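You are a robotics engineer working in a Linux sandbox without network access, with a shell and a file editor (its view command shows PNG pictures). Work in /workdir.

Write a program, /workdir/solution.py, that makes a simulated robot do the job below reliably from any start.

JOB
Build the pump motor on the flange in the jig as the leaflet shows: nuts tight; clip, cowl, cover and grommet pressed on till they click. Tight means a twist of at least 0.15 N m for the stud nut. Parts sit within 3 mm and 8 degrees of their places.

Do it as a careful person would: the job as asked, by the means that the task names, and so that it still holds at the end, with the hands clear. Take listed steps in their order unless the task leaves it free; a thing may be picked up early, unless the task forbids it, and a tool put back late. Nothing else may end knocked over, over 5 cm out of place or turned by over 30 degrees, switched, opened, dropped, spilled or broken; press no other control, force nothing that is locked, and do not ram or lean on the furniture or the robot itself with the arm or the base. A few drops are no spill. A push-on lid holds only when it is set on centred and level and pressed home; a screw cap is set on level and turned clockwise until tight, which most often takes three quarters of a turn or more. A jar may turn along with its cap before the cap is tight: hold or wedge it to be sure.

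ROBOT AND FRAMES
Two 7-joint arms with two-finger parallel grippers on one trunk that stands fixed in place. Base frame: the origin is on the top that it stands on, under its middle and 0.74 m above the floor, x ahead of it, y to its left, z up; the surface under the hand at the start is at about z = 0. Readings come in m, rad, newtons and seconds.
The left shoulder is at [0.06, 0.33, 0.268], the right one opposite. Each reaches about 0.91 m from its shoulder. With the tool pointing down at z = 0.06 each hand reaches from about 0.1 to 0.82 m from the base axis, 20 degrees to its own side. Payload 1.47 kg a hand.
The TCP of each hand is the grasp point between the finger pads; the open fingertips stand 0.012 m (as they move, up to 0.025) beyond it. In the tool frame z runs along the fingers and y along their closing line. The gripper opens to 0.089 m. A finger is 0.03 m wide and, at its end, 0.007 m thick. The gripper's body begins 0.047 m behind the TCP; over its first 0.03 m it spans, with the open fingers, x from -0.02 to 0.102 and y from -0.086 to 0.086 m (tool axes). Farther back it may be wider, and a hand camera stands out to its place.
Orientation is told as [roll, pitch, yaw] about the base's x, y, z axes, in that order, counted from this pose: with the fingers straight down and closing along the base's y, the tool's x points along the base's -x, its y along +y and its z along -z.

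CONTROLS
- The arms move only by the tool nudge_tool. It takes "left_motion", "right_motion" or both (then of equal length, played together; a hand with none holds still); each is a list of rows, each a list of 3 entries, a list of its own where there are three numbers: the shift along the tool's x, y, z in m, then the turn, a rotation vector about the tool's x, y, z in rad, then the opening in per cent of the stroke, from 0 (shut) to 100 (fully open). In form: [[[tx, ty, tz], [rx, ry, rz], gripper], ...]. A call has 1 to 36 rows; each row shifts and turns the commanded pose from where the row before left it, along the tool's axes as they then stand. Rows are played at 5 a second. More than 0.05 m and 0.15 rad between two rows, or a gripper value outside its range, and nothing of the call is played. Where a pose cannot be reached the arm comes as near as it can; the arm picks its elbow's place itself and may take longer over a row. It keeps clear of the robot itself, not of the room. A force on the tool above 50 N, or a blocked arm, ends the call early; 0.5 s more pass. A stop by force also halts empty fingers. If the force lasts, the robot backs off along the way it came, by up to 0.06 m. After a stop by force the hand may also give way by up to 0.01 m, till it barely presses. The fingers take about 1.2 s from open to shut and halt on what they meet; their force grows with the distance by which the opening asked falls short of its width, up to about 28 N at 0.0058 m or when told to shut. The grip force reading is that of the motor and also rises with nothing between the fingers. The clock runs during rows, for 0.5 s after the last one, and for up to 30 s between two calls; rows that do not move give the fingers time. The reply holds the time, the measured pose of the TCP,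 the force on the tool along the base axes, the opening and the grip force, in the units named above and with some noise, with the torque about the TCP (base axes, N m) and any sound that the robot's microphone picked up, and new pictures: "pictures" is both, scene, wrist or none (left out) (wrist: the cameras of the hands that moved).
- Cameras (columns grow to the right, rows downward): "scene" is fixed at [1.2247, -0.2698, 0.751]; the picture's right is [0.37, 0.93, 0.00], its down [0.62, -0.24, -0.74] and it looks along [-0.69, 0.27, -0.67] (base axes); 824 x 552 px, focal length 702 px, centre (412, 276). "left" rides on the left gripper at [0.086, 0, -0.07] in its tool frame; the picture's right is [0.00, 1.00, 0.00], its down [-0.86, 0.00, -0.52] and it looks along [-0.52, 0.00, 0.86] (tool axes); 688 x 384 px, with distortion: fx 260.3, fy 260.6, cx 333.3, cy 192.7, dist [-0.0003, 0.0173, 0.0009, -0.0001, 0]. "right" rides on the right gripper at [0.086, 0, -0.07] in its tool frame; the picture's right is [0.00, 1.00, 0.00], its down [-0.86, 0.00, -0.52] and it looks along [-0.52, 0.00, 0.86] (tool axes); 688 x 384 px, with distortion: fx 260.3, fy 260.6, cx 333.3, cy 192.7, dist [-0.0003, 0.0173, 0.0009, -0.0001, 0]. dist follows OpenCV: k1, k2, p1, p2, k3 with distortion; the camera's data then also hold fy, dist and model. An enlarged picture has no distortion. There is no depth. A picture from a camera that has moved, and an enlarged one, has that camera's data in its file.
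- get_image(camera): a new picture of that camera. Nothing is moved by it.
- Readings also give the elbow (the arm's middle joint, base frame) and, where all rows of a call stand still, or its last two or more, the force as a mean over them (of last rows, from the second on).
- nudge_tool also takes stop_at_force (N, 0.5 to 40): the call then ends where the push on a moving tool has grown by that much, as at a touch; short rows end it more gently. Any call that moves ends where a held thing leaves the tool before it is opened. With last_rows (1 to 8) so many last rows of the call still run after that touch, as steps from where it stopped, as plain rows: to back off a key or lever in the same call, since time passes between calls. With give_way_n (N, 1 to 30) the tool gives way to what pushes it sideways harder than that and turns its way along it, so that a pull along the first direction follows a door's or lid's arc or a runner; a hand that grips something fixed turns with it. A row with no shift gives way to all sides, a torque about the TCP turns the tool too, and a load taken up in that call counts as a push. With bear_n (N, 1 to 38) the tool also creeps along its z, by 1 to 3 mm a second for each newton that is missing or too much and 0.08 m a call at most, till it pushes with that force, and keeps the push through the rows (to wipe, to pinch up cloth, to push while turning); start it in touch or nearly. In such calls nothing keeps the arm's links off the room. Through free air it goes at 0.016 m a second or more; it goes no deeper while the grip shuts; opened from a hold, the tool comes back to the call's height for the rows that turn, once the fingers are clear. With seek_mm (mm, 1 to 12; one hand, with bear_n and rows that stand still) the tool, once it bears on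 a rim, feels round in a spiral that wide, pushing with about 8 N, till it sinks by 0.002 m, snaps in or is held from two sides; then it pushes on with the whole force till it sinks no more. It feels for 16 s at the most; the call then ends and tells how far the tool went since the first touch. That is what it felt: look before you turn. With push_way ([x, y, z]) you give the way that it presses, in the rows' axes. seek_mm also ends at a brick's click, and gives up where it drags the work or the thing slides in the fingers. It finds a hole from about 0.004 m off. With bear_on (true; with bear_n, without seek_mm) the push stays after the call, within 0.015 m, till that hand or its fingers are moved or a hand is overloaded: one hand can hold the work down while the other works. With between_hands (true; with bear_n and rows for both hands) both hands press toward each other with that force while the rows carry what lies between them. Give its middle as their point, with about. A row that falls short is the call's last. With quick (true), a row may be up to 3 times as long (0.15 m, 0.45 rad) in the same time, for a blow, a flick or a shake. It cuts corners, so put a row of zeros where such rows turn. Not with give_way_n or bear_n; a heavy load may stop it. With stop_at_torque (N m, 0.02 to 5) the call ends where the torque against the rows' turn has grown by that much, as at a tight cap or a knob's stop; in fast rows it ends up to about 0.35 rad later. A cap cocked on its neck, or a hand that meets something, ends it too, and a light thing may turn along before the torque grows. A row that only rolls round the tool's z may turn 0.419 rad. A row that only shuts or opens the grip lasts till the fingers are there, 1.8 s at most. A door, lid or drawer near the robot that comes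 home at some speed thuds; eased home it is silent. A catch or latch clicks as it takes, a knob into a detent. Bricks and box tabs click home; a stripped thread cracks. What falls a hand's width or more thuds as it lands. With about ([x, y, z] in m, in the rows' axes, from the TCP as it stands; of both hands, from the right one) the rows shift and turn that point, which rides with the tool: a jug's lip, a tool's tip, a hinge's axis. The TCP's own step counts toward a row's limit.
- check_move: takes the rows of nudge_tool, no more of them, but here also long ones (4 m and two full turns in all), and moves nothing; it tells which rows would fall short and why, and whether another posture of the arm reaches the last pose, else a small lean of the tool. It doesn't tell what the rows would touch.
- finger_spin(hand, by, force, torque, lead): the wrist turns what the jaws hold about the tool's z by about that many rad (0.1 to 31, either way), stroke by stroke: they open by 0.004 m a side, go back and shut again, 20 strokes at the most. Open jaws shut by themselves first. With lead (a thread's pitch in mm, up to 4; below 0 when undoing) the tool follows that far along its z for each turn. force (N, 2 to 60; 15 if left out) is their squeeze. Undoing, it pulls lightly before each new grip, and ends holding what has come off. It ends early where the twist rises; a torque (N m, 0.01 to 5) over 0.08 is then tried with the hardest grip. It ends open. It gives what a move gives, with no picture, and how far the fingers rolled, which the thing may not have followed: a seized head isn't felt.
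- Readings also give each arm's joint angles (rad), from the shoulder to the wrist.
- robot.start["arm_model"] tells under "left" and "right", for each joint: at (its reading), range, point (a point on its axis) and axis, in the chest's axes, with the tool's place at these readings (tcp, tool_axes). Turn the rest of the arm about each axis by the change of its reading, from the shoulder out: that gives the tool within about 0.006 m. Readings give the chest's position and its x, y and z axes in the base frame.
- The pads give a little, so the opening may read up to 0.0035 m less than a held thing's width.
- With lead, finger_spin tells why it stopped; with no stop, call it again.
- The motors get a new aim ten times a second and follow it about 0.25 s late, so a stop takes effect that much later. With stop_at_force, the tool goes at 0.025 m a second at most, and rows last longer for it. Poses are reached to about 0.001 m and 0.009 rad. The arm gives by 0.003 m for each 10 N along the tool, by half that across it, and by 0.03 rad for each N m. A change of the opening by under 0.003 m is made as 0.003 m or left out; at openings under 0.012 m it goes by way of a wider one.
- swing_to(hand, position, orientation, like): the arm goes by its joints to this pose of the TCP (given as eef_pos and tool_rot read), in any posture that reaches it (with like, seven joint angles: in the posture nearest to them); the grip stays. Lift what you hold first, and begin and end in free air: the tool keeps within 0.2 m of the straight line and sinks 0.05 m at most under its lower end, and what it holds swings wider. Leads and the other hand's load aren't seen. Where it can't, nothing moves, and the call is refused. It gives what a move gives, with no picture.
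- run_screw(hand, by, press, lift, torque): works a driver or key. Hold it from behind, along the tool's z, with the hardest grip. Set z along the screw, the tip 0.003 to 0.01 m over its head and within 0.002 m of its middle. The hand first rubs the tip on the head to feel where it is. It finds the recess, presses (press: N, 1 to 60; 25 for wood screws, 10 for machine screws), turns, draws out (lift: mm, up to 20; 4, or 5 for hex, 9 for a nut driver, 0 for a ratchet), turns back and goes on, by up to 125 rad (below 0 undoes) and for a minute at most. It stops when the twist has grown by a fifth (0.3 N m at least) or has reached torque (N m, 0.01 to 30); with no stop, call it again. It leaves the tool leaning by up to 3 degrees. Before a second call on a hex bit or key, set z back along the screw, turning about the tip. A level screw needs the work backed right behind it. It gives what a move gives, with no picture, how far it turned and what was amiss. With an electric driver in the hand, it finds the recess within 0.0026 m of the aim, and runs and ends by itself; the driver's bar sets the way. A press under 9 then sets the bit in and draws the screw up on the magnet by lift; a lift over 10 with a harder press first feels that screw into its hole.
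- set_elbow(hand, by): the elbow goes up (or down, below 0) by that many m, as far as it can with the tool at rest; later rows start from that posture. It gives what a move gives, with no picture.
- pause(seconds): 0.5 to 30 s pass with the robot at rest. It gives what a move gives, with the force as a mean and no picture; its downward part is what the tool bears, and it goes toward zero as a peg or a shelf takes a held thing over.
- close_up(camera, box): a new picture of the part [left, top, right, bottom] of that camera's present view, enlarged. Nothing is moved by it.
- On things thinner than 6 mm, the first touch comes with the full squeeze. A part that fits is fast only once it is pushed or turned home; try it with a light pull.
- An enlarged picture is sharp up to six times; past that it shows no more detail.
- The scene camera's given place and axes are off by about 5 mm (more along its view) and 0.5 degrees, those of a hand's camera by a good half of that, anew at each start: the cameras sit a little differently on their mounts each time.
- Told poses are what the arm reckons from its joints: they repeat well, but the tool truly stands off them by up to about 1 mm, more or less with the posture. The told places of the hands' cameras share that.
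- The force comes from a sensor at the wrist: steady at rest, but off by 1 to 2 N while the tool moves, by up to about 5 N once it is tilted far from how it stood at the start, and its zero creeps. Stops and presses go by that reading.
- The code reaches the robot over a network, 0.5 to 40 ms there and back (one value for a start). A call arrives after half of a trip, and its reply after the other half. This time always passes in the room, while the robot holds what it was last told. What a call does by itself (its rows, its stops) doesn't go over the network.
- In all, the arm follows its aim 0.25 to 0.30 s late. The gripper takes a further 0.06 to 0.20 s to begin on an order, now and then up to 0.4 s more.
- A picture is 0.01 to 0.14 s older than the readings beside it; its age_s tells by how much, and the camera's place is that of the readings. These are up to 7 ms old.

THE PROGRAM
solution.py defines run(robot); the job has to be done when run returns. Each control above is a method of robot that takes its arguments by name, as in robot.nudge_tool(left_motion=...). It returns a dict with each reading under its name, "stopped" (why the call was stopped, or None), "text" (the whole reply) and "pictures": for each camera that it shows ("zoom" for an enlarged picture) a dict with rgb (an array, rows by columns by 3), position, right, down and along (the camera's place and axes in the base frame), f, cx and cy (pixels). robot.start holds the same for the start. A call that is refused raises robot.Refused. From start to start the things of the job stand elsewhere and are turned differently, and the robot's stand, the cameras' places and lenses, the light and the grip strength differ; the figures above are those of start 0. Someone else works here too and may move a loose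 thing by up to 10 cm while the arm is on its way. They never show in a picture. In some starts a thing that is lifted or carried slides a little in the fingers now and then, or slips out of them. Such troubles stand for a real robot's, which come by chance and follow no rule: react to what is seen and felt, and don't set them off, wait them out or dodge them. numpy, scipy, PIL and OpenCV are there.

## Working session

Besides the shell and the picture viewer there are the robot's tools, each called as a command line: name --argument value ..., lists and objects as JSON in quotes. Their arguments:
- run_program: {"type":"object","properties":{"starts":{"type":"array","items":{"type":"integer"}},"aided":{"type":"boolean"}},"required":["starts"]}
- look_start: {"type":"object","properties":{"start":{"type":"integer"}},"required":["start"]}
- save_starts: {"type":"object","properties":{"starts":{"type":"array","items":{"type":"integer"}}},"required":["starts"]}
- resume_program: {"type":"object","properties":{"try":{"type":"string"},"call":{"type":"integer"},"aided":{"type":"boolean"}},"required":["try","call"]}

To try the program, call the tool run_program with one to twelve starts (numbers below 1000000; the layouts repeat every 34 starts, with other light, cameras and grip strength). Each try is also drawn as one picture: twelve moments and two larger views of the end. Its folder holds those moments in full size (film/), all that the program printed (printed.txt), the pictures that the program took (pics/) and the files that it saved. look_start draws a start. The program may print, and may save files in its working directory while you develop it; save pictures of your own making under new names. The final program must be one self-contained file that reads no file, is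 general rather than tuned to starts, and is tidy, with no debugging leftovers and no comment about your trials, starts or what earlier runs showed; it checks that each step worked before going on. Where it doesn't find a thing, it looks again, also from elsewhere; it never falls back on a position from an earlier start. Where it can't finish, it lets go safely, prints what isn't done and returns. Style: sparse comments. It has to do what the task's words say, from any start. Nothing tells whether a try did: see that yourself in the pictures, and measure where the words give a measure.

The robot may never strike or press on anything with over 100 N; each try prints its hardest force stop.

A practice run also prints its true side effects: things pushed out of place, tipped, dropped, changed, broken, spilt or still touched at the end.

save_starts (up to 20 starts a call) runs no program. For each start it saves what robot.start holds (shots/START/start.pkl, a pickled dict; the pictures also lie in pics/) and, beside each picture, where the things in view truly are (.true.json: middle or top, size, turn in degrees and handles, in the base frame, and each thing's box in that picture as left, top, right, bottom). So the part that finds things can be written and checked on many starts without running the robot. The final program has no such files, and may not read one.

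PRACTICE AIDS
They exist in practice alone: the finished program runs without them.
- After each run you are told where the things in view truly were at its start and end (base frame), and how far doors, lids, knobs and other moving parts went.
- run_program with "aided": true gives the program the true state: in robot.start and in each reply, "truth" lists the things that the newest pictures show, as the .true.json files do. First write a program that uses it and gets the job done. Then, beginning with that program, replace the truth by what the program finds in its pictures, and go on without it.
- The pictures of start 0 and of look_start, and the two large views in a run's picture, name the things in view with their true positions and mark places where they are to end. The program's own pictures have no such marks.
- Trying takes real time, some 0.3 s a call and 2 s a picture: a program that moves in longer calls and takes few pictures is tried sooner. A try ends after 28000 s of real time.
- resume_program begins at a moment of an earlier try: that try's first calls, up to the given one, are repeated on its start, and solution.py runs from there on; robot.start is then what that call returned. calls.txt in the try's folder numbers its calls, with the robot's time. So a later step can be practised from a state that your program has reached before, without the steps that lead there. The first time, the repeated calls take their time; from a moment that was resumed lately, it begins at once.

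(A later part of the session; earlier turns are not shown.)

```bash
cd /workdir; cat src/05_dev.py src/10_geom.py src/20_shapes.py src/30_arm.py
```

```text
import time as _time, pickle as _pickle, os as _os, sys as _sys  # DEV
_t0 = _time.time(); _n = [0]; _fits = []; _pics = []; _out = [None]  # DEV
def say(*a, loud=False):  # DEV
    if _out[0] is None: _out[0] = open("log.txt", "w")  # DEV
    with np.printoptions(suppress=True, linewidth=200):  # DEV
        for f in [_out[0]] + [_sys.stdout] * loud: print("[%d %.0fs]" % (_n[0], _time.time() - _t0), *[np.round(x, 2) if isinstance(x, (float, np.ndarray, np.floating)) else x for x in a], flush=True, file=f)  # DEV
def log(hand, r):  # DEV
    _n[0] += 1  # DEV
    extra = [l for l in r["text"].split("\n") if not any(l.startswith(k) for k in ("time_s", "left_", "right_", "chest", "hardest", "stops so")) and "joints allow" not in l]  # DEV
    say("    ", hand.side[0], "t %.1f" % r["time_s"], "p", hand.pose[:3, 3] / MM, "err", (hand.pose[:3, 3] - hand.aim[:3, 3]) / MM, "a", np.degrees(turn_vector(hand.pose[:3, :3] @ hand.aim[:3, :3].T)).round(1), "F", hand.reading("ft_force"), "w %.1f/%.0fN" % (hand.opening / MM, hand.reading("finger_force")), "T", hand.reading("wrist_torque"), "q", hand.joints[[2, 6]], *extra)  # DEV
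def keep(cell, view, hand):  # DEV
    _n[0] += 1; _pics.append(_n[0]); _pickle.dump(_pics, open("pics.pkl", "wb")); view.number = _n[0]; view.side = hand.side if hand else "scene"; view.tool = (hand.pose, hand.opening) if hand else None  # DEV
def note(tag, view, thing, support, screens=(), more={}):  # DEV
    _fits.append(dict(more, tag=tag, number=view.number, told=view.told, bench=view.mount.bench, tool=view.tool, side=view.side, camera=view.pose, name=thing.name, pose=thing.pose, support=support, screens=[(s.name, s.pose, s.shape.tubes, s.shape.boxes) for s in [*screens, *view.screens] if s is not thing and view.may_hide(s, thing)]))  # DEV
    _pickle.dump(_fits, open("fits.pkl", "wb"))  # DEV
_drops = {}  # DEV
def sabotage(hand, rows, options):  # DEV
    return rows  # DEV
import re
from contextlib import contextmanager, suppress
from dataclasses import dataclass, replace
from functools import cached_property, lru_cache

import cv2
import numpy as np
from scipy.spatial.transform import Rotation

MM = 0.001
DOWN = np.diag([-1.0, 1.0, -1.0])
UP = np.array([0.0, 0.0, 1.0])
ALL_ROUND = np.arange(24) * np.pi / 12


# ---------------------------------------------------------------- geometry

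def turn(vector):
    return cv2.Rodrigues(np.array(vector, float))[0]


def turn_vector(matrix):
    return Rotation.from_matrix(matrix).as_rotvec()


def frame(place=(0, 0, 0), axes=None):
    pose = np.eye(4)
    pose[:3, 3] = place
    if axes is not None:
        pose[:3, :3] = axes
    return pose


def level(x=0.0, y=0.0, z=0.0, yaw=0.0):
    return frame((x, y, z), turn((0, 0, yaw)))


def inverse(pose):
    return frame(-pose[:3, :3].T @ pose[:3, 3], pose[:3, :3].T)


def carry(pose, points):
    return np.asarray(points) @ pose[:3, :3].T + pose[:3, 3]


def shifted(pose, by):
    return frame(pose[:3, 3] + by, pose[:3, :3])


def stepped(pose, step):
    """The pose shifted along and turned about its own axes."""
    return pose @ frame(step[:3], turn(step[3:]))


def yaw_of(pose):
    return np.arctan2(pose[1, 0] - pose[0, 1], pose[0, 0] + pose[1, 1])


def lean_of(pose):
    return np.arccos(np.clip(pose[2, 2], -1, 1))


def wrap(angle, period=2 * np.pi):
    return (angle + period / 2) % period - period / 2


def norm(vectors):
    return np.linalg.norm(vectors, axis=-1)


def unit(vectors):
    return vectors / np.maximum(norm(vectors), 1e-12)[..., None]


def grid(*axes):
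    return np.stack(np.meshgrid(*axes, indexing="ij"), -1).reshape(-1, len(axes))


def first(items):
    return items[0]


class Shape:
    """Tubes and boxes with the edges that show on them; sizes are given in mm."""

    def __init__(self):
        self.tubes, self.boxes, self.drums = [], [], []
        self.points, self.tangents = np.zeros((0, 3)), np.zeros((0, 3))

    def tube(self, outer, inner, low, high, colour=None, at=(0, 0)):
        self.tubes.append((np.array([*at, outer, inner, low, high]) * MM, colour))
        return self

    def box(self, x, y, z, colour=None):
        self.boxes.append((np.sort(np.array([x, y, z]).T, axis=0) * MM, colour))
        return self

    def edge(self, points, tangents):
        self.points = np.vstack([self.points, points * MM])
        self.tangents = np.vstack([self.tangents, np.broadcast_to(tangents, points.shape)])
        return self

    def ring(self, radius, z, at=(0, 0), count=48):
        a = (np.arange(count) + 0.5) * 2 * np.pi / count
        points = np.c_[at[0] + radius * np.cos(a), at[1] + radius * np.sin(a), np.full(count, z)]
        return self.edge(points, np.c_[-np.sin(a), np.cos(a), 0 * a])

    def line(self, a, b, count=12):
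        a, b = np.array(a, float), np.array(b, float)
        return self.edge(a + np.outer(np.linspace(0.08, 0.92, count), b - a), unit(b - a))

    def rectangle(self, x, y, z, count=12):
        corners = [(x[0], y[0], z), (x[1], y[0], z), (x[1], y[1], z), (x[0], y[1], z)]
        for i in range(4):
            self.line(corners[i - 1], corners[i], count)
        return self

    def drum(self, radius, low, high, at=(0, 0), count=8):
        """A cylinder whose two outlines move with the viewpoint."""
        self.drums.append((np.array(at) * MM, radius * MM, np.linspace(low, high, count + 2)[1:-1] * MM))
        return self

    @cached_property
    def hull(self):
        """Points on the rims and corners of all solids."""
        rims = [np.c_[x + r * np.cos(ALL_ROUND), y + r * np.sin(ALL_ROUND), np.full(24, z)]
                for (x, y, r, _, low, high), _ in self.tubes for z in (low, high)]
        return np.vstack(rims + [grid(*box.T) for box, _ in self.boxes])

    @cached_property
    def extent(self):
        return np.array([self.hull.min(0), self.hull.max(0)])

    @cached_property
    def radius(self):
        """How far the shape stands out from its own z axis."""
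        return norm(self.hull[:, :2]).max()

    @cached_property
    def size(self):
        """The radius of a ball round the middle that holds the shape."""
        return norm(self.hull - self.extent.mean(0)).max()

    @property
    def height(self):
        return self.extent[1, 2]

    @cached_property
    def colours(self):
        return [colour for _, colour in self.tubes + self.boxes]

    def edges(self, eye):
        points, tangents = [self.points], [self.tangents]
        for at, radius, heights in self.drums:
            way = eye[:2] - at
            spread = np.arccos(min(1.0, radius / max(norm(way), 1e-9)))
            for a in np.arctan2(way[1], way[0]) + np.array([spread, -spread]):
                foot = at + radius * np.array([np.cos(a), np.sin(a)])
                points.append(np.c_[np.tile(foot, (len(heights), 1)), heights])
                tangents.append(np.tile(UP, (len(heights), 1)))
        return np.vstack(points), np.vstack(tangents)

    def cast(self, eye, ways, slack=0.0):
        """For rays eye + t * way: t of the first hit on each solid, made smaller by slack."""
        ways = np.where(np.abs(ways) < 1e-12, 1e-12, ways)
        hits = []
        for (x, y, outer, inner, low, high), _ in self.tubes:
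            ends = (np.array([[low + slack], [high - slack]]) - eye[2]) / ways[:, 2]
            off = eye[:2] - (x, y)
            square = (ways[:, :2] ** 2).sum(1)
            middle = -(ways[:, :2] @ off) / square
            miss = off @ off - middle ** 2 * square
            half = np.sqrt(np.maximum((outer - slack) ** 2 - miss, 0) / square)
            near, far = np.maximum(ends.min(0), middle - half), np.minimum(ends.max(0), middle + half)
            if inner:
                half = np.sqrt(np.maximum((inner + slack) ** 2 - miss, 0) / square)
                near = np.where(np.abs(near - middle) < half, middle + half, near)
            hits.append(np.where((near < far) & (far > 0), near, np.inf))
        for corners, _ in self.boxes:
            a, b = (corners[0] + slack - eye) / ways, (corners[1] - slack - eye) / ways
            near, far = np.minimum(a, b).max(1), np.maximum(a, b).min(1)
            hits.append(np.where((near < far) & (far > 0), near, np.inf))
        return np.array(hits).reshape(-1, len(ways))

    def hides(self, pose, eye, points, slack):
        back = inverse(pose)
        eye = carry(back, eye)
        return (self.cast(eye, carry(back, points) - eye, slack) < 1).any(0)

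    def distance(self, points):
        """Distance of points, in the shape's own frame, from its solids."""
        best = np.full(points.shape[:-1], np.inf)
        for (x, y, outer, inner, low, high), _ in self.tubes:
            r = np.hypot(points[..., 0] - x, points[..., 1] - y)
            across = np.maximum(r - outer, inner - r) if inner else r - outer
            along = np.maximum(low - points[..., 2], points[..., 2] - high)
            gap = np.hypot(np.maximum(across, 0), np.maximum(along, 0)) + np.minimum(np.maximum(across, along), 0)
            best = np.minimum(best, gap)
        for corners, _ in self.boxes:
            out = np.maximum(corners[0] - points, points - corners[1])
            best = np.minimum(best, norm(np.maximum(out, 0)) + np.minimum(out.max(-1), 0))
        return best


class Thing:
    def __init__(self, name, pose, shape=None):
        self.name, self.pose, self.shape = name, pose, shape or SHAPES[name]

    @property
    def place(self):
        return self.pose[:3, 3]

    @property
    def middle(self):
        return carry(self.pose, self.shape.extent.mean(0))

    @property
    def top(self):
        return carry(self.pose, self.shape.hull)[:, 2].max()

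    @property
    def bottom(self):
        return carry(self.pose, self.shape.hull)[:, 2].min()

    @property
    def size(self):
        return self.shape.size

    @property
    def stands(self):
        """Whether it stands upright on the bench."""
        return lean_of(self.pose) < 0.02 and abs(self.place[2]) < 0.004

    def distance(self, points):
        return self.shape.distance(carry(inverse(self.pose), points))
# ---------------------------------------------------------------- the things, each on its own foot

FLANGE = 42
STUDS = ((46, 0), (-46, 0), (0, 46))
BOX_Y = -54.8


def ring_shape(outer, mouth, low, high, colour):
    shape = Shape().tube(outer, mouth - 0.8, low, high, colour).drum(outer, low, high)
    return shape.ring(outer, high).ring(mouth, high, count=32).ring(outer, low)


def nut_shape():
    shape = ring_shape(11.1, 4.13, 3.8, 14, "brass").tube(7, 3.3, 0, 4, "brass")
    return shape.ring(7.06, 0, count=32).ring(4.2, 0, count=24)


def jig_shape():
    shape = Shape().box((-75, 75), (-75, 75), (0, 6), "plate").rectangle((-75, 75), (-75, 75), 0)
    shape.box((-55, 55), (-55, 55), (34, FLANGE), "steel").rectangle((-55, 55), (-55, 55), FLANGE - 0.2, 24)
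    shape.tube(26.5, 23.4, FLANGE, 46, "steel").tube(16.9, 13.4, FLANGE, 46, "steel")
    for a in (-1, 1):
        for b in (-1, 1):
            shape.box((a * 34, a * 63), (b * 34, b * 63), (6, 41), "beige")
            shape.line((a * 63.1, b * 35, 40.8), (a * 63.1, b * 62, 40.8), 6)
            shape.line((a * 35, b * 63.1, 40.8), (a * 62, b * 63.1, 40.8), 6)
    for at in STUDS:
        shape.tube(3, 0, FLANGE, 123.4, None, at).drum(2.8, 50, 104, at, 12).ring(2, 123.4, at, 12)
    return shape


def bearing_shape():
    shape = Shape().tube(13, 10.7, 0, 8, "steel").tube(10.7, 7.25, 0, 8, "orange").tube(7.25, 5, 0, 8, "steel")
    shape.tube(12, 6, 0, 7.5).drum(13, 0.7, 7.3)
    return shape.ring(10.71, 8).ring(7.26, 8).ring(12.5, 8).ring(5.83, 8, count=32).ring(13, 0.4, count=32)


def stator_shape():
    shape = Shape().tube(30, 27, 0, 59.2, "teal").tube(30, 28, 0, 60, "teal").tube(31, 27, 3, 56, "teal")
    shape.ring(30.05, 60, count=80).ring(27, 59.1, count=80).ring(30.05, 0).tube(27, 17, 10, 48, "black")
    shape.tube(25.4, 19.3, 48, 51.4, "copper").tube(23.5, 21, 48, 54, "copper").ring(21, 54, count=32).ring(23.5, 54)
    shape.box((-11, 11), (-42, -29), (4, 38), "teal").box((-20, 20), (-66, -44), (0, 20))
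    for x in ((-22.6, -19.7), (1.4, 4.4), (19.7, 22.6)):
        shape.box(x, (-68, -41.6), (0, 48), "teal")
    for y in ((-68, -65.3), (-44.2, -41.6)):
        shape.box((-22.6, 22.6), y, (0, 48), "teal")
    shape.rectangle((-22.6, 22.6), (-68, -41.5), 47.8).rectangle((-22.6, 22.6), (-68, -41.6), 0, 8)
    shape.rectangle((-19.7, 1.4), (-65.3, -44.15), 47.9, 8).rectangle((4.4, 19.7), (-65.3, -44.15), 47.9, 8)
    for a in (-1, 1):
        at = (a * 46, 0)
        shape.tube(9, 3.6, 24, 34, "teal", at).box((a * 29, a * 41), (-7, 7), (23.7, 34.3), "teal")
        shape.ring(9, 33.9, at, 24).ring(9, 24.1, at, 16).ring(4.67, 33.9, at, 24)
    return shape


def rotor_shape():
    shape = Shape().tube(4.8, 0, 0, 132, "steel").tube(16, 0, 42, 76, "ribbed").tube(14.8, 0, 76, 78.2, "steel")
    shape.tube(7, 0, 37, 81, "steel").drum(4.78, 2, 36).drum(4.78, 84, 130, count=14).drum(16.2, 42, 76, count=12)
    shape.ring(7, 37, count=24).ring(4.8, 1, count=24)
    return shape.ring(16, 42).ring(15, 78.2).ring(7, 81, count=24).ring(3.8, 132, count=24).ring(4.8, 131, count=24)


def shield_shape():
    shape = Shape().tube(26, 5.7, 6, 20, "steel").tube(27.2, 5.7, 6, 18, "steel").tube(30, 5.7, 6, 12, "steel")
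    shape.tube(17, 13.4, 0, 6, "steel").ring(17, 0).ring(14.5, 0).tube(25.6, 23.5, 3, 6, "steel").ring(25.6, 3).ring(23.5, 3)
    shape.ring(30.05, 12, count=64).ring(26.03, 20, count=80).ring(5.68, 20, count=32).ring(27.25, 18)
    shape.box((29, 41), (-7, 7), (6, 12), "steel").box((-41, -29), (-7, 7), (6, 12), "steel")
    shape.box((-7, 7), (29, 41), (6, 12), "steel")
    for at in STUDS:
        shape.tube(9, 3.6, 6, 12, "steel", at).ring(9.03, 12, at, 32).ring(4.6, 12, at, 24).ring(9.03, 6.2, at, 16)
        shape.ring(4.76, 6, at, 24)
    return shape


def fan_shape():
    shape = Shape().tube(24.5, 5, 0, 2, "white").tube(9, 5, 0, 12, "white").tube(24, 5, 0, 11, "white")
    return shape.ring(9.05, 12, count=64).ring(6.1, 12).ring(24.5, 2, count=80).ring(24.5, 0, count=80).ring(6, 0)


def cowl_shape():
    shape = Shape().tube(30, 0, 0, 43, "black").tube(28, 0, 0, 46, "black").drum(30, 0, 43, count=16)
    return shape.ring(30, 0, count=80).ring(30, 43, count=64).ring(28, 46, count=80)


def capacitor_shape():
    shape = Shape().tube(10, 0, 0, 37, "white").tube(10.25, 0, 25.8, 31.9, "blue").tube(8.5, 0, 0, 37.4, "black")
    shape.drum(10.1, 2, 36).ring(8.57, 37.3).ring(10.2, 36.9).ring(10.1, 1.2)
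    return shape.ring(10.25, 25.8).ring(10.25, 31.9)


def connector_shape():
    shape = Shape().box((-6.5, 6.5), (-9.5, 9.5), (0.3, 35.7), "green")
    shape.rectangle((-7, 7), (-10, 10), 1.1, 10).rectangle((-7, 7), (-10, 10), 34.9, 8).rectangle((-5.9, 5.9), (-8.9, 8.9), 36, 8)
    for a in (-1, 1):
        corners = [(3 * np.cos(b), a * 4.95 + 3 * np.sin(b), 37.55) for b in ALL_ROUND[::4]]
        for i in range(6):
            shape.line(corners[i - 1], corners[i], 3)
        for x, y in ((7, 8.9), (5.9, 10), (7, -8.9), (5.9, -10)):
            shape.line((a * x, y, 1), (a * x, y, 35), 8)
        shape.tube(2.6, 0, 35, 37.55, "steel", (0, a * 4.95))
    return shape


def cover_shape():
    shape = Shape().box((-25.6, 25.6), (-16.5, 16.5), (0, 19), "black").tube(8.4, 4.9, 19, 25, "black")
    shape.rectangle((-25.4, 25.4), (-16.2, 16.2), 18.9, 20).rectangle((-25.6, 25.6), (-16.6, 16.6), 0, 20)
    for a in (-1, 1):
        shape.line((a * 25.6, -16.5, 0), (a * 25.6, -16.5, 19), 5).line((a * 25.6, 16.5, 0), (a * 25.6, 16.5, 19), 5)
    return shape.ring(8.4, 24.8, count=32).ring(5.7, 24.8, count=32)


def cap_shape(radius, low, shoulder, crown, high, colour):
    shape = Shape().tube(radius, 0, low, shoulder, colour).tube(crown, 0, low, high, colour)
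    return shape.drum(radius, low, shoulder).ring(radius, shoulder).ring(crown, high).ring(radius, low)


def holder_shape(plate, thick, radius, bore, high):
    x, y = (-plate[0] / 2, plate[0] / 2), (-plate[1] / 2, plate[1] / 2)
    shape = Shape().box(x, y, (0, thick), "beige").tube(radius, bore, 0, high, "beige")
    return shape.rectangle(x, y, thick).ring(radius, high).ring(bore, high, count=24)


SHAPES = {
    "jig": jig_shape(),
    "stator": stator_shape(),
    "cowl": cowl_shape(),
    "shield": shield_shape(),
    "rotor": rotor_shape(),
    "stand": holder_shape((48, 48), 7, 14, 5.4, 34),
    "fan": fan_shape(),
    "cover": cover_shape(),
    "socket": holder_shape((44, 32), 2, 9, 4.5, 8.2),
    "capacitor": capacitor_shape(),
    "connector": connector_shape(),
    "bearing": bearing_shape(),
    "nut": nut_shape(),
    "clip": cap_shape(9, 0, 11, 8.1, 12, "red").ring(5.95, 0, count=32),
    "seal": ring_shape(10, 5.85, 0, 8, "black"),
    "spacer": ring_shape(9, 5.9, 0, 8, "brass"),
    "grommet": cap_shape(9, 5, 13, 6.1, 16.2, "grey").tube(4.6, 0, 0, 6, "grey").ring(3.8, 0, count=24).drum(4.6, 1, 5, count=4),
}
COUNTS = dict.fromkeys(SHAPES, 1) | {"bearing": 2, "nut": 3}
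EITHER_WAY_UP = ("bearing", "spacer", "seal")
PERIODS = {"jig": np.pi / 2, "stator": 2 * np.pi, "shield": 2 * np.pi,
           "stand": np.pi / 2, "socket": np.pi, "cover": np.pi, "connector": np.pi}


def mast():
    foot = Shape().tube(52, 0, 0, 95).box((-122, 79), (-30, 30), (95, 125)).tube(42, 0, 95, 135, at=(-82, 0))
    return [Thing("mast", frame(), foot),
            Thing("mast", frame((-0.004, 0, 0.1), turn((0, -0.255, 0))), Shape().tube(26, 0, 0, 900))]


def leaflet(pose):
    sheet, foot = Shape().box((-222, 222), (-2, 8), (0, 305)), Shape().box((-222, 222), (0, 190), (0, 4))
    return [Thing("leaflet", pose @ frame(axes=turn((-0.51, 0, 0))), sheet),
            Thing("leaflet", pose, foot.box((-200, 200), (100, 190), (0, 160)))]
# ---------------------------------------------------------------- the arms

STIFFNESS = np.array([1500, 1500, 1000, 1000, 1000, 800, 800])


def fingertip(opening):
    """How far the fingertips stand beyond the TCP."""
    return np.sqrt(0.055 ** 2 - (opening / 2 - 0.009) ** 2) - 0.03004


@lru_cache
def gripper_balls(opening):
    """Balls (x, y, z, radius) that fill the gripper, in the tool frame."""
    face, tip = opening / 2 / MM, fingertip(opening) / MM
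    finger = np.vstack([grid(np.linspace(-12, 12, 7), (0, 7), (0,), (0,)),
                        grid(np.linspace(-16, 16, 9), (0, 7), (-4, -9, -16, -24, -32, -40), (0,)),
                        grid((-5, 0, 5), (10,), (-11, -17, -23, -29, -35), (3,)),
                        grid((-5, 5), (9,), (-47,), (9,)),
                        grid((0,), (20,), (-62,), (11,))]) + (0, face, tip, 0)
    corner = np.array([0, 49 + 0.3 * opening / MM, -52 - 0.25 * opening / MM, 12])
    finger = np.vstack([finger, corner, (corner + finger[-1]) / 2])
    body = np.vstack([grid((-6, 13), np.linspace(-39, 39, 7), (-61,), (15,)),
                      grid((2,), (-26, 0, 26), (-85,), (30,)), grid((0,), (-15, 15), (-120,), (40,)),
                      grid((-42,), (0,), (-93, -112), (19,)),
                      [(0, 0, -160, 52), (93, 0, -81, 21), (72, 0, -98, 12), (55, 0, -109, 12)]])
    return np.vstack([finger, finger * (1, -1, 1, 1), body]) * MM


def rough_balls(opening):
    """The gripper with fewer and larger balls."""
    balls = gripper_balls(opening)
    fingers = grid((-0.009, 0.009), np.array([-1, 1]) * (opening / 2 + 0.004), fingertip(opening) - np.array([8, 20, 32]) * MM, (0.01,))
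    return np.vstack([fingers, balls[balls[:, 3] > 0.005]])


def gripper_shape(opening):
    face, tip = opening / 2 / MM, fingertip(opening) / MM
    shape = Shape().box((-22, 29), (-54, 54), (-120, -45))
    for side in (-1, 1):
        shape.box((-16.5, 16.5), (side * (face + 0.2), side * (face + 14)), (tip - 41, tip + 0.3))
        shape.box((-15, 15), (side * (face - 1), side * (face + 40)), (tip - 75, tip - 38))
    return shape


class Arm:
    """Kinematics for many postures at once."""

    def __init__(self, start, side):
        model = start["arm_model"][side]
        chest = frame(start["chest position"], np.array(start["chest axes"]).T)
        self.zero, self.limits = np.array(model["at"]), np.array(model["range"])
        self.points, self.axes = carry(chest, model["point"]), unit(np.array(model["axis"]) @ chest[:3, :3].T)
        self.tool = chest @ frame(model["tcp"], turn(turn_vector(np.array(model["tool_axes"]).T)))
        self.shoulder = self.points[0]
        self.cross = np.cross(np.eye(3), self.axes[:, None])
        self.links, self.balls = self.body()

    def body(self):
        shoulder, top, elbow, wrist, hand = self.points[[1, 2, 3, 5, 6]]
        forearm = self.axes[4] * ((elbow - wrist) @ self.axes[4])
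        balls = [(0, shoulder * (1, 1, share), 0.06) for share in (0.1, 0.3, 0.5, 0.7)]
        upper = top - shoulder
        across, bend, tilt = self.axes[[1, 3, 5]] * np.sign(self.axes[0, 2]) * np.array([[1], [-1], [-1]])
        balls += [(1, shoulder, 0.062), (3, elbow, 0.06), (4, elbow + 0.07 * bend, 0.058), (5, wrist, 0.055)]
        balls += [(2, shoulder + share * upper + off * across, 0.058)
                  for share, off in ((0, 0.085), (0.2, 0.08), (0.38, 0.04), (0.55, 0))]
        balls += [(3, place - off * bend, 0.06) for place, off in ((shoulder + 0.78 * upper, 0), (shoulder + 0.8 * upper, 0.032), (elbow, 0.025))]
        balls += [(4, wrist + share * forearm + off * bend, 0.052)
                  for share, off in ((0.88, 0.06), (0.75, 0.02), (0.58, 0), (0.42, 0))]
        balls += [(5, wrist + share * forearm + off * tilt, 0.048) for share, off in ((0.28, 0.03), (0.14, 0.06), (0, 0.06))]
        balls += [(6, hand - back * self.tool[:3, 2], 0.05) for back in (0.01, 0.06, 0.11)]
        return np.array([ball[0] for ball in balls]), np.array([[*ball[1], ball[2]] for ball in balls])

    def chain(self, joints):
        angles = (np.atleast_2d(joints) - self.zero)[..., None, None]
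        steps = np.tile(np.eye(4), (len(angles), 8, 1, 1))
        turns = np.eye(3) + np.sin(angles) * self.cross + (1 - np.cos(angles)) * (self.cross @ self.cross)
        steps[:, 1:, :3, :3] = turns
        steps[:, 1:, :3, 3] = self.points - (turns @ self.points[..., None])[..., 0]
        for i in range(2, 8):
            steps[:, i] = steps[:, i - 1] @ steps[:, i]
        return steps

    def poses(self, joints):
        return self.chain(joints)[:, 7] @ self.tool

    def bulk(self, joints):
        """The arm's balls, without the gripper's, for each posture."""
        links = self.chain(joints)[:, self.links]
        centres = (links[..., :3, :3] @ self.balls[:, :3, None])[..., 0] + links[..., :3, 3]
        return np.concatenate([centres, np.broadcast_to(self.balls[:, 3:], (*centres.shape[:2], 1))], -1)

    def guess(self, poses, swivel):
        way = poses[:, :2, 3] - 0.25 * poses[:, :2, 2] - self.shoulder[:2]
        joints = np.tile([0.0, 0.0, swivel, 1.5, 0.0, 1.4, 0.0], (len(poses), 1))
        joints[:, 0] = np.arctan2(way[:, 1], way[:, 0]) * np.sign(self.axes[0, 2]) - swivel
        tools = self.poses(joints)
        roll = np.einsum("nij,ni->nj", tools[:, :3, :2], poses[:, :3, 0])
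        joints[:, 6] = np.arctan2(roll[:, 1], roll[:, 0]) * np.sign(self.axes[6] @ self.tool[:3, 2])
        return joints

    def slopes(self, links):
        """How the tool shifts and turns with each joint."""
        axes = (links[:, :7, :3, :3] @ self.axes[..., None])[..., 0]
        points = (links[:, :7, :3, :3] @ self.points[..., None])[..., 0] + links[:, :7, :3, 3]
        return np.concatenate([np.cross(axes, (links[:, 7] @ self.tool)[:, None, :3, 3] - points), axes], -1)

    def give(self, joints):
        """How far the tool gives to a force, in m to the newton."""
        shifts = self.slopes(self.chain(joints))[0, :, :3]
        return shifts.T @ (shifts / STIFFNESS[:, None]) + np.diag([0.15, 0.15, 0.3]) * MM

    def solve(self, poses, joints):
        """Postures that reach the poses with the third joint left as given, and which of them do."""
        joints = np.array(np.broadcast_to(joints, (len(poses), 7)))
        for _ in range(30):
            links = self.chain(joints)
            tools = links[:, 7] @ self.tool
            swing = turn_vector(poses[:, :3, :3] @ tools[:, :3, :3].transpose(0, 2, 1))
            error = np.c_[poses[:, :3, 3] - tools[:, :3, 3], 0.3 * swing]
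            if norm(error).max() < 1e-4:
                break
            slopes = self.slopes(links) * (1, 1, 1, 0.3, 0.3, 0.3)
            slopes[:, 2] = 0
            square = slopes.transpose(0, 2, 1) @ slopes + 1e-4 * np.eye(6)
            step = (slopes @ np.linalg.solve(square, error[..., None]))[..., 0]
            joints += step / np.maximum(np.abs(step).max(1, keepdims=True) / 0.4, 1)
            joints[:, 6] = wrap(joints[:, 6])
        return joints, (norm(error) < 1e-3) & (self.slack(joints) > 0.06)

    def slack(self, joints):
        """How far the postures keep from the joints' ends and from a straight or folded elbow."""
        ends = np.minimum(joints - self.limits[:, 0], self.limits[:, 1] - joints).min(-1)
        return np.minimum(ends, 1.4 - np.abs(joints[..., 3] - 1.6))
```

```bash
cd /workdir; cat src/40_views.py src/45_edges.py src/47_lying.py
```

```text
# ---------------------------------------------------------------- pictures

# Mean and spread of log(R/G), log(B/G) and log(G), each counted from the bench's.
COLOURS = {
    "bench": [(0, 0, 0, 0.05, 0.04, 0.13), (0, 0, -0.3, 0.08, 0.06, 0.35)],
    "black": [(0.22, 0.1, -1.15, 0.13, 0.11, 0.5)],
    "plate": [(0.22, 0.1, -1.1, 0.13, 0.11, 0.5)],
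    "steel": [(0.23, 0.12, 0.15, 0.06, 0.06, 0.45), (0.14, 0.06, -0.5, 0.1, 0.08, 0.5)],
    "ribbed": [(0.15, 0.08, -0.7, 0.12, 0.09, 0.7)],
    "white": [(0.23, 0.1, 0.25, 0.06, 0.06, 0.45)],
    "grey": [(0.23, 0.12, -0.1, 0.06, 0.05, 0.3)],
    "beige": [(0.28, -0.06, 0.3, 0.06, 0.08, 0.35)],
    "paper": [(0.27, 0.03, 0.25, 0.05, 0.05, 0.25)],
    "brass": [(0.42, -0.7, -0.2, 0.13, 0.28, 0.55)],
    "orange": [(0.75, -0.2, 0.05, 0.25, 0.22, 0.3)],
    "copper": [(0.6, -0.05, -1.1, 0.4, 0.2, 0.5)],
    "red": [(1.3, 0.03, -0.85, 0.3, 0.15, 0.45)],
    "teal": [(-0.6, 0.02, -0.75, 0.28, 0.09, 0.55), (-0.16, 0.045, -0.05, 0.12, 0.03, 0.25)],
    "green": [(-0.52, -0.3, -0.2, 0.2, 0.1, 0.35)],
    "blue": [(-0.2, 0.7, -0.7, 0.3, 0.25, 0.35)],
}


def sample(image, pixels):
    spots = pixels.reshape(len(pixels), -1, 2).astype(np.float32)
    values = cv2.remap(image, spots, None, cv2.INTER_LINEAR, borderMode=cv2.BORDER_REPLICATE)
    return values.reshape(*pixels.shape[:-1], *image.shape[2:])


def blurred(image, sigma):
    return cv2.GaussianBlur(image, (0, 0), sigma)


def grown(mask, by):
    return cv2.dilate(mask.astype(np.uint8), cv2.getStructuringElement(cv2.MORPH_ELLIPSE, (2 * by + 1,) * 2)) > 0


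def picture_pose(picture):
    axes = np.c_[picture["right"], picture["down"], picture["along"]]
    return frame(picture["position"], turn(turn_vector(axes)))


class Mount:
    """How a camera truly sits against its told place, and how the bench looks to it."""

    def __init__(self, picture):
        self.pose = frame()
        self.learn_bench(picture["rgb"])

    def learn_bench(self, rgb):
        logs = np.log(rgb[::3, ::3].reshape(-1, 3) + 4.0)
        green = (np.abs(logs[:, 1] - logs[:, 0] - 0.3) < 0.15) & (logs[:, 1] - logs[:, 2] > 0.03)
        self.bench = np.median(logs[green], 0) if green.mean() > 0.03 else np.log([95.0, 121.0, 104.0])


class View:
    def __init__(self, picture, mount):
        self.rgb, self.mount, self.told = picture["rgb"], mount, picture_pose(picture)
        self.focal, self.centre = picture["f"], np.array([picture["cx"], picture["cy"]]) - 0.5
        self.size = np.array(self.rgb.shape[1::-1])
        self.screens, self.balls, self.densities = [], np.zeros((0, 4)), {}

    @property
    def pose(self):
        return self.told @ self.mount.pose

    @property
    def eye(self):
        return self.pose[:3, 3]

    def pixels(self, points):
        seen = carry(inverse(self.pose), points)
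        return seen[..., :2] / np.maximum(seen[..., 2:], 1e-3) * self.focal + self.centre

    def rays(self, pixels):
        flat = (pixels - self.centre) / self.focal
        return np.concatenate([flat, np.ones_like(flat[..., :1])], -1) @ self.pose[:3, :3].T

    def point(self, pixel, height):
        way = self.rays(pixel)
        return self.eye + way * (height - self.eye[2]) / way[..., 2:]

    def scale(self, point):
        """Pixels to the metre at a point."""
        return self.focal / max((point - self.eye) @ self.pose[:3, 2], 0.02)

    def inside(self, pixels, margin=0):
        return ((pixels >= margin) & (pixels <= self.size - 1 - margin)).all(-1)

    def hits(self, thing, pixels):
        back = inverse(thing.pose)
        return thing.shape.cast(carry(back, self.eye), self.rays(pixels) @ back[:3, :3].T)

    def box(self, thing):
        corners = self.pixels(carry(thing.pose, grid(*thing.shape.extent.T)))
        return corners.min(0), corners.max(0)

    def may_hide(self, screen, thing):
        way, off = thing.middle - self.eye, screen.middle - self.eye
        return norm(off - way * np.clip(off @ way / (way @ way), 0, 1)) < screen.size + thing.size

    def render(self, things):
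        """The depth and the colour that the things would show at every second pixel."""
        columns, rows = (np.arange(0.5, length, 2) for length in self.size)
        spots = grid(rows, columns)[:, ::-1]
        depth, colours = np.full(len(spots), np.inf), np.full(len(spots), "", object)
        for thing in things:
            low, high = self.box(thing)
            near = np.nonzero(((spots >= low) & (spots <= high)).all(1))[0]
            if len(near):
                hits = self.hits(thing, spots[near])
                front = hits.min(0) < depth[near]
                depth[near[front]] = hits.min(0)[front]
                colours[near[front]] = np.array(thing.shape.colours, object)[hits.argmin(0)[front]]
        return depth.reshape(len(rows), -1), colours.reshape(len(rows), -1)

    def enlarged(self, image):
        return cv2.resize(image.astype(np.float32), tuple(self.size), interpolation=cv2.INTER_NEAREST)

    @cached_property
    def arms(self):
        mask = np.zeros(self.rgb.shape[:2], np.uint8)
        for ball, pixel in zip(self.balls, self.pixels(self.balls[:, :3])):
            way = ball[:3] - self.eye
            slant = way @ self.pose[:3, 2] / norm(way)
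            if slant > 0.5:
                radius = (ball[3] + 0.006) * self.scale(ball[:3]) / slant
                cv2.circle(mask, tuple(int(x) for x in pixel), int(radius), 1, -1)
        return mask > 0

    @cached_property
    def robot(self):
        """Where the robot stands in the picture."""
        return self.arms | self.covered(self.screens, 5)

    def covered(self, things, margin):
        return grown(self.enlarged(np.isfinite(self.render(things)[0])), margin)

    @cached_property
    def tones(self):
        return blurred(np.sqrt(self.rgb.astype(np.float32) / 255), 0.8)

    @cached_property
    def tints(self):
        logs = np.log(blurred(self.rgb.astype(np.float32), 0.6) + 4) - self.mount.bench.astype(np.float32)
        tints = np.dstack([logs[..., 0] - logs[..., 1], logs[..., 2] - logs[..., 1], logs[..., 1]])
        coarse = cv2.resize(tints, None, fx=0.125, fy=0.125, interpolation=cv2.INTER_AREA)
        drift = np.zeros_like(coarse)
        for spread, sigma in (((0.08, 0.07, 0.5), 25), ((0.06, 0.05, 0.25), 7)):
            weights = np.exp(-0.5 * (((coarse - drift) / np.float32(spread)) ** 2).sum(-1, keepdims=True))
            drift += blurred((coarse - drift) * weights, sigma) / (blurred(weights, sigma)[..., None] + 0.03)
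        return tints - cv2.resize(drift, tuple(self.size))

    def density(self, colour):
        if colour not in self.densities:
            rows = np.float32(COLOURS[colour])
            fars = [cv2.transform(np.square((self.tints - row[:3]) / row[3:]), np.ones((1, 3))) for row in rows]
            self.densities[colour] = sum((1 + far / 12) ** -7.5 / (15.7 * row[3:].prod()) for far, row in zip(fars, rows)) / len(rows)
        return self.densities[colour]

    def match(self, colour, known=0):
        """For each pixel, the chance that it has this colour rather than the bench's, that of a known thing or any other."""
        density = self.density(colour)
        return density / (density + (2 if colour == "bench" else 0.5 * self.density("bench") + known + 0.12))


# ---------------------------------------------------------------- finding things by colour and outline

class Setting:
    """A view with what is known to stand in front of a thing, and how well each pixel would do for its surroundings."""

    def __init__(self, view, masked, depth=None, known=0):
        self.view, self.masked, self.ground = view, masked, view.match("bench")
        self.depth = np.where(masked, 0, np.inf) if depth is None else depth
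        self.match = lru_cache(lambda colour: view.match(colour, known))

    def paint(self, name):
        return np.max([self.match(colour) for colour in LOOKS[name][0]], 0)


def likeness(setting, thing, reach):
    """The best agreement with the picture within reach of the thing's place, and the pose that has it."""
    view = setting.view
    low, high = view.box(thing)
    step = int(max(np.ceil(np.sqrt((high - low).prod()) / 36), 1))
    if step > 60 or (high - low).min() < 4:
        return 0.0, thing.pose
    columns, rows = (np.arange(int(low[i]) - 3 * step, int(high[i]) + 4 * step, step) for i in (0, 1))
    spots = grid(rows, columns)[:, ::-1]
    hits = view.hits(thing, spots)
    body = np.isfinite(hits).any(0)
    halo = (grown(body.reshape(len(rows), -1), 3) & ~grown(body.reshape(len(rows), -1), 1)).ravel()
    colours = np.array(thing.shape.colours, object)[hits.argmin(0)]
    depth = np.where(body, hits.min(0), hits.min()) - 0.002
    span = reach * view.scale(thing.middle)
    stride = int(max(span // 4, 1))
    shifts = grid(*[np.arange(-int(span / stride + 0.5), int(span / stride + 0.5) + 1) * stride] * 2)

    def total(image, chosen):
        pixels = spots[chosen] + shifts[:, None]
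        x, y = np.clip(pixels, 0, view.size - 1).transpose(2, 0, 1)
        shown = view.inside(pixels) & (setting.depth[y, x] > depth[chosen])
        return (image[y, x] * shown).sum(1), shown.sum(1)

    sums = [total(setting.match(colour), body & (colours == colour)) for colour in set(colours[body]) - {None}]
    if not sums:
        return 0.0, thing.pose
    agree, shown = np.sum(sums, 0)
    ground, around = total(setting.ground, halo)
    hidden = (body & (colours != None)).sum() - shown
    scores = agree / (shown + 0.3 * hidden + 1e-6) * (0.3 + 0.7 * ground / (around + 0.15 * (halo.sum() - around) + 1e-6))
    best = scores.argmax()
    moved = view.point(view.pixels(thing.middle) + shifts[best], thing.middle[2]) - thing.middle
    return scores[best], shifted(thing.pose, moved)


def settle(setting, thing, reach):
    """Tries an upright thing at the places within reach and in all turns."""
    name, period = thing.name, PERIODS.get(thing.name)
    yaws = np.arange(0, period, 0.27) if period else [0.0]
    score, pose = max((likeness(setting, Thing(name, level(*thing.place, yaw)), reach) for yaw in yaws), key=first)
    for share in (0.3, 0.1):
        yaws = np.array([-0.35, 0, 0.35]) * share if period else [0.0]
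        score, pose = max((likeness(setting, Thing(name, pose @ level(yaw=yaw)), reach * share) for yaw in yaws), key=first)
    return score, Thing(name, pose)


# What stands out in a thing of several colours: these colours, at this height, over this radius.
LOOKS = {name: (shape.colours[:1], shape.height / 2, shape.radius) for name, shape in SHAPES.items()} | {
    "jig": (["plate", "steel", "beige"], 0.02, 0.075),
    "stator": (["teal", "black"], 0.04, 0.04),
    "shield": (["steel"], 0.014, 0.03),
    "rotor": (["ribbed", "steel"], 0.06, 0.018),
    "stand": (["beige"], 0.01, 0.024),
    "socket": (["beige"], 0.002, 0.018),
    "cover": (["black"], 0.012, 0.022),
    "capacitor": (["white", "blue", "black"], 0.02, 0.012),
    "connector": (["green"], 0.018, 0.011),
    "bearing": (["orange"], 0.008, 0.012),
}


def patches(setting, name, area, count):
    """Points in the area (x, y, radius) where a patch of the thing's colours stands out."""
    view = setting.view
    _, height, width = LOOKS[name]
    cell = max(width / 4, 0.002)
    steps = np.arange(-area[2] - 3 * width, area[2] + 3 * width, cell)
    points = grid(area[0] + steps, area[1] + steps, (height,)).reshape(len(steps), len(steps), 3)
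    pixels = view.pixels(points)
    paint = sample(setting.paint(name) * ~setting.masked, pixels) * view.inside(pixels)
    paint = blurred(paint, 0.55 * width / cell) - blurred(paint, 1.5 * width / cell)
    near = np.ones((2 * int(width / cell) + 1,) * 2, np.uint8)
    peaks = (paint >= cv2.dilate(paint, near)) & (paint > 0.07) & (norm(points[..., :2] - area[:2]) < area[2])
    return points[peaks][np.argsort(-paint[peaks])[:count]]


def spot(setting, name, area, count=5):
    """Likely upright things of this kind in the area, with their scores."""
    reach = {"stator": 0.035, "jig": 0.03, "rotor": 0.016}.get(name, 0.01)
    points = patches(setting, name, area, count)
    return [settle(setting, Thing(name, level(*point[:2])), reach) for point in points]


def evidence(views, colour, points):
    """Mean match of each row of points, from -1 to 1; what cannot be seen counts as 0."""
    total = 0
    for view in views:
        pixels = view.pixels(points)
        paint = (2 * blurred(view.match(colour), 1.5) - 1) * ~view.robot
        total = total + (sample(paint.astype(np.float32), pixels) * view.inside(pixels)).mean(-1)
    return total / len(views)


def find_leaflet(views, jig):
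    """The leaflet's pose, at the middle of its lower edge."""
    along = np.linspace(-0.205, 0.205, 12)
    sheet = np.vstack([grid(along, (0,), (0.006, 0.1, 0.2, 0.29)), grid((-0.21, 0.21), (0,), np.linspace(0.02, 0.28, 8))])
    rim = np.vstack([grid(along, (0,), (0.325,)), grid((-0.24, 0.24), (0,), np.linspace(0.03, 0.28, 6))])
    lean = leaflet(frame())[0].pose
    sheet, rim, front = carry(lean, sheet), carry(lean, rim), grid(along, (-0.012,), (0,))
    trials = grid(np.arange(-0.15, 0.16, 0.03), np.arange(0.13, 0.36, 0.02), np.arange(0, 2 * np.pi, 0.1))
    for spread in (0.02, 0.007, None):
        poses = np.array([level(*jig.place, yaw) @ level(x, y) for x, y, yaw in trials])
        on, off, before = (points @ poses[:, :3, :3].transpose(0, 2, 1) + poses[:, None, :3, 3] for points in (sheet, rim, front))
        scores = evidence(views, "paper", on) - 0.4 * evidence(views, "paper", off) + 0.4 * evidence(views, "bench", before)
        if spread:
            trials = trials[scores.argmax()] + grid(*[np.linspace(-1.5, 1.5, 9) * spread] * 3) * (2, 1, 3)
    return poses[scores.argmax()]


def find_wall(views, sheet):
    """The partition behind the leaflet, put as near as it can be where its foot does not show."""
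    trials = grid(np.arange(0.19, 0.33, 0.005), np.arange(-0.12, 0.121, 0.01))
    poses = np.array([sheet @ level(0, y, 0, yaw) for y, yaw in trials])
    along = np.r_[np.linspace(-0.7, -0.24, 20), np.linspace(0.24, 0.7, 20)]
    near, far = (grid(along, (y,), (0,)) @ poses[:, :3, :3].transpose(0, 2, 1) + poses[:, None, :3, 3] for y in (-0.015, 0.015))
    scores = evidence(views, "bench", near) - evidence(views, "bench", far) - 0.3 * trials[:, 0] - 0.2 * np.abs(trials[:, 1])
    return Thing("wall", poses[scores.argmax()], Shape().box((-1500, 1500), (-8, 45), (0, 520)))
# ---------------------------------------------------------------- measuring things by their edges

def freedom(across, up, lean, yaw):
    """How far a fit may be expected to move a thing, in mm and degrees."""
    return np.r_[np.array([across, across, up]) * MM, np.radians([lean, lean, yaw])]


def shown_edges(view, thing, screens):
    """The edge points that the camera can see: in the thing's frame, as pixels, and their normals."""
    points, tangents = thing.shape.edges(carry(inverse(thing.pose), view.eye))
    spots = carry(thing.pose, points)
    pixels = view.pixels(spots)
    ways = unit(view.pixels(carry(thing.pose, points + 1e-4 * tangents)) - pixels)
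    shown = view.inside(pixels, 4) & ~thing.shape.hides(thing.pose, view.eye, spots, 0.25 * MM)
    for screen in [*screens, *view.screens]:
        if screen is not thing and view.may_hide(screen, thing):
            shown &= ~screen.shape.hides(screen.pose, view.eye, spots, -0.2 * MM)
    shown[shown] = ~view.arms[pixels[shown, 1].astype(int), pixels[shown, 0].astype(int)]
    return points[shown], pixels[shown], ways[shown, ::-1] * (-1, 1)


def best_shift(view, pixels, normals, span):
    """The shift in the picture, up to span pixels, that lays the points on edges of their own slant."""
    stride = max(span / 12, 1.0)
    image = blurred(view.tones, 0.6 * stride)
    shifts = grid(*[np.arange(-span, span + 0.1, stride)] * 2)
    keep = slice(None, None, max(len(pixels) // 160, 1))
    spots, across = pixels[keep, None] + shifts, stride * normals[keep, None]
    along = across[..., ::-1] * (-1, 1)
    step, slide = (norm(sample(image, spots + way) - sample(image, spots - way)) for way in (across, along))
    return shifts[(np.maximum(step - slide, 0) / (step + 0.025)).mean(0).argmax()], stride


def nearest_edges(view, pixels, normals, reach):
    """How far along its normal each point is from an edge of the picture, and that edge's strength."""
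    offsets = np.arange(-reach - 1, reach + 1.01, 0.5)
    spots = pixels[:, None] + offsets[:, None] * normals[:, None]
    along = 2 * normals[:, None, ::-1] * (-1, 1)
    tones = sum(sample(view.tones, spots + side * along) for side in (-1, 0, 1)) / 3
    slope, offsets = norm(tones[:, 2:] - tones[:, :-2]), offsets[2:-2]
    left, middle, right = slope[:, :-2], slope[:, 1:-1], slope[:, 2:]
    merit = ((middle >= left) & (middle > right) & (middle > 0.005)) * np.sqrt(middle) * np.exp(-1.4 * (offsets / reach) ** 2)
    best = np.arange(len(merit)), merit.argmax(1)
    finer = 0.25 * (left - right)[best] / np.minimum((left - 2 * middle + right)[best], -1e-9)
    found = merit[best] > 0
    return (offsets[best[1]] + finer) * found, middle[best] * found


def fit(thing, views, leeway, search, screens=(), mount_leeway=None):
    """Lays the thing's edges on those in the views and tells which share of them is there.

    With mount_leeway the place of the views' camera is fitted too."""
    mount = views[0].mount
    prior = np.r_[leeway, np.full(6, 1e-7) if mount_leeway is None else mount_leeway]
    moved, support = np.zeros(12), 0.0
    for stage, reach in enumerate((5, 5, 3, 2, 2)):
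        rows = []
        for view in views:
            points, pixels, normals = shown_edges(view, thing, screens)
            if len(points) < 12:
                continue
            scale, shift, stride = view.scale(thing.middle), np.zeros(2), 1
            if stage == 0 and search * scale > 3:
                shift, stride = best_shift(view, pixels, normals, search * scale)
            offsets, strength = nearest_edges(view, pixels + shift, normals, max(reach, 1.5 * stride))
            seen = carry(inverse(view.pose) @ thing.pose, points)
            slope = np.c_[normals, -(normals * seen[:, :2]).sum(1) / seen[:, 2]] * view.focal / seen[:, 2:]
            own, levers = slope @ view.pose[:3, :3].T, points @ thing.pose[:3, :3].T
            noise = np.hypot(0.35, 0.04 * MM * scale)
            rows.append(np.c_[own, np.cross(levers, own), -slope, np.cross(slope, seen), offsets + normals @ shift,
                              strength, np.full((len(points), 2), (noise, 20 / len(points)))])
        if not rows:
            return 0.0
        rows = np.vstack(rows)
        slopes, (offsets, strength, noise, share) = rows[:, :12] * prior, rows[:, 12:].T
        step = np.zeros(12)
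        for i in range(8):
            width = 1e3 if stage == i == 0 else noise * reach * (4 if stage == 0 and i < 3 else 0.7)
            weights = share * strength / (strength + 0.02) / noise ** 2 / (1 + ((offsets - slopes @ step) / width) ** 2) ** 2
            step = np.linalg.solve(slopes.T @ (slopes * weights[:, None]) + np.eye(12), slopes.T @ (weights * offsets) - moved)
        moved += step
        shift, swing, seat = np.split(step * prior, (3, 6))
        thing.pose, mount.pose = frame(thing.place + shift, turn(swing) @ thing.pose[:3, :3]), stepped(mount.pose, seat)
        close = np.abs(offsets - slopes @ step) < 2.2 * noise
        support = np.average(close * strength ** 2 / (strength ** 2 + 0.012 ** 2), weights=share)
    return support


def rated(settings, thing, leeway, search, screens):
    """Fits the thing to the views; gives how well its edges and colours then agree with them, and the thing."""
    views = [setting.view for setting in settings]
    support = fit(thing, views, leeway, search, screens)
    if len(views) > 1 and support > 0.2:
        # The arm stands a little off its readings, differently for each view.
        support = np.mean([fit(Thing(thing.name, thing.pose), [view], freedom(0.3, 0.3, 0.01, 0.01), 0, screens) for view in views])
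    return support * np.mean([likeness(setting, thing, 0)[0] for setting in settings]) * (thing.bottom > -0.003), thing


def best_rated(settings, found, leeway, screens):
    """The best of the rated things, tried again in turns about its own axis, which round edges do not tell apart."""
    score, thing = max(found, key=first)
    period = PERIODS.get(thing.name)
    for yaws in (np.linspace(-0.28, 0.28, 8), np.arange(np.pi / 2, period - 1, np.pi / 2)) if period and score > 0.08 else []:
        turned = [rated(settings, Thing(thing.name, thing.pose @ level(yaw=yaw)), leeway, 0, screens) for yaw in yaws]
        score, thing = max([(score, thing), *turned], key=first)
    return score, thing
# ---------------------------------------------------------------- finding a part however it lies

ALIKE = [{"steel", "white", "grey", "ribbed", "beige", None}, {"black", "plate", "ribbed", "teal", "copper"}, {"brass", "orange"}]


def setting_for(view, name, things):
    """The setting of a part that may lie on or among the things; what looks like it there is masked."""
    depth, colours = view.render(things)
    own = set(LOOKS[name][0])
    alike = own.union(*(group for group in ALIKE if own & group))
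    areas = {colour: grown(view.enlarged(colours == colour), 2) for colour in set(colours.ravel()) - {""}}
    none = np.zeros_like(view.robot)
    same = np.any([none, *(area for colour, area in areas.items() if colour in alike)], 0)
    known = np.max([none, *(area * view.density(colour or "steel") for colour, area in areas.items())], 0)
    setting = Setting(view, view.robot | same, np.where(view.robot, 0, view.enlarged(depth)), known)
    setting.ground = np.maximum(np.where(np.any([none, *areas.values()], 0), 1 - setting.paint(name), setting.ground), 0.7 * same)
    return setting


@lru_cache
def stances(name, step):
    """Turns of a part, about so many radians apart, that differ to the eye."""
    period, found = PERIODS.get(name), []
    leans = np.linspace(0, np.pi, 2 * round(np.pi / 2 / step) + 1)
    for lean in leans[leans < 1.6] if name in EITHER_WAY_UP else leans:
        for way in np.linspace(0, 2 * np.pi, max(round(2 * np.pi * np.sin(lean) / step), 1), endpoint=False):
            rolls = np.linspace(0, period, round(period / step), endpoint=False) if period else [0]
            found += [turn((0, 0, way)) @ turn((0, lean, 0)) @ turn((0, 0, roll)) for roll in rolls]
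    return found


def centred(name, middle, axes):
    return Thing(name, frame(middle - axes @ SHAPES[name].extent.mean(0), axes))


def landing(view, point, name, things):
    """Where on the line of sight through the point a part would meet the bench or a thing."""
    half = np.ptp(SHAPES[name].extent, axis=0).min() / 2
    points = view.point(view.pixels(point), np.arange(min(0.18, view.eye[2] - 0.05), half, -0.002)[:, None])
    met = np.min([thing.distance(points) for thing in things], 0) < 0.5 * half
    return points[met.argmax() if met.any() else -1]


def agreement(settings, thing, reach):
    """Moves the thing to where its best places in the views cross, and tells how well it agrees with them."""
    scores, poses = zip(*(likeness(setting, thing, reach) for setting in settings))
    square, total = 0.002 * np.eye(3), np.zeros(3)
    for setting, score, pose in zip(settings, scores, poses):
        moved = pose[:3, 3] - thing.place
        way = unit(thing.middle + moved - setting.view.eye)
        across = score * (np.eye(3) - np.outer(way, way))
        square, total = square + across, total + across @ moved
    return np.mean(scores), Thing(thing.name, shifted(thing.pose, np.linalg.solve(square, total)))


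def glimpse(settings, name, point, reach):
    """The part's rough pose near the point, by its colours, and the score."""
    return max((agreement(settings, centred(name, point, axes), reach) for axes in stances(name, 0.8)), key=first)


def blot(settings, name, point, reach):
    """The place near the point where the part's colours stand out most in all the views."""
    points, total = point + grid(*[np.linspace(-reach, reach, 31)] * 3), 0
    for setting in settings:
        paint = blurred(np.maximum(setting.paint(name) - 0.5, 0), 0.6 * LOOKS[name][2] * setting.view.scale(point))
        total += np.log(sample(paint, setting.view.pixels(points)) + 0.01)
    return points[np.argmax(total - norm(points - point))]


def candidates(settings, name, point):
    """The likeliest poses of the part with its middle at about this point."""
    found = [agreement(settings, centred(name, point, axes), 0.003 + 0.15 * SHAPES[name].size) for axes in stances(name, 0.4)]
    trials = [thing for _, thing in sorted(found, key=first, reverse=True)[:8]]
    trials += [centred(name, thing.middle, thing.pose[:3, :3] @ DOWN) for thing in trials[:4] if name not in EITHER_WAY_UP]
    return trials + [max((item for item in found if item[1].pose[2, 2] * side > 0.99), key=first, default=found[0])[1] for side in (1, -1)]


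def identify(views, name, point, things, hints=()):
    """The pose in which a part near the point, or at one of the hinted poses, agrees best with the views, and the score."""
    settings, size = [setting_for(view, name, things) for view in views], SHAPES[name].size
    trials = candidates(settings, name, blot(settings, name, point, 0.03))
    for reach in (0.012 + 0.4 * size, 0.004 + 0.2 * size):
        point = glimpse(settings, name, point, reach)[1].middle
    trials += candidates(settings, name, point)
    trials += sorted((Thing(name, pose) for pose in hints), key=lambda thing: -agreement(settings, thing, 0)[0])[:6]
    for trial in trials:
        fit(trial, views, freedom(2, 2, 10, 10), 0.002, things)
    leeway = freedom(2, 2, 4, 4)
    return best_rated(settings, [rated(settings, trial, leeway, 0, things) for trial in trials], leeway, things)
```

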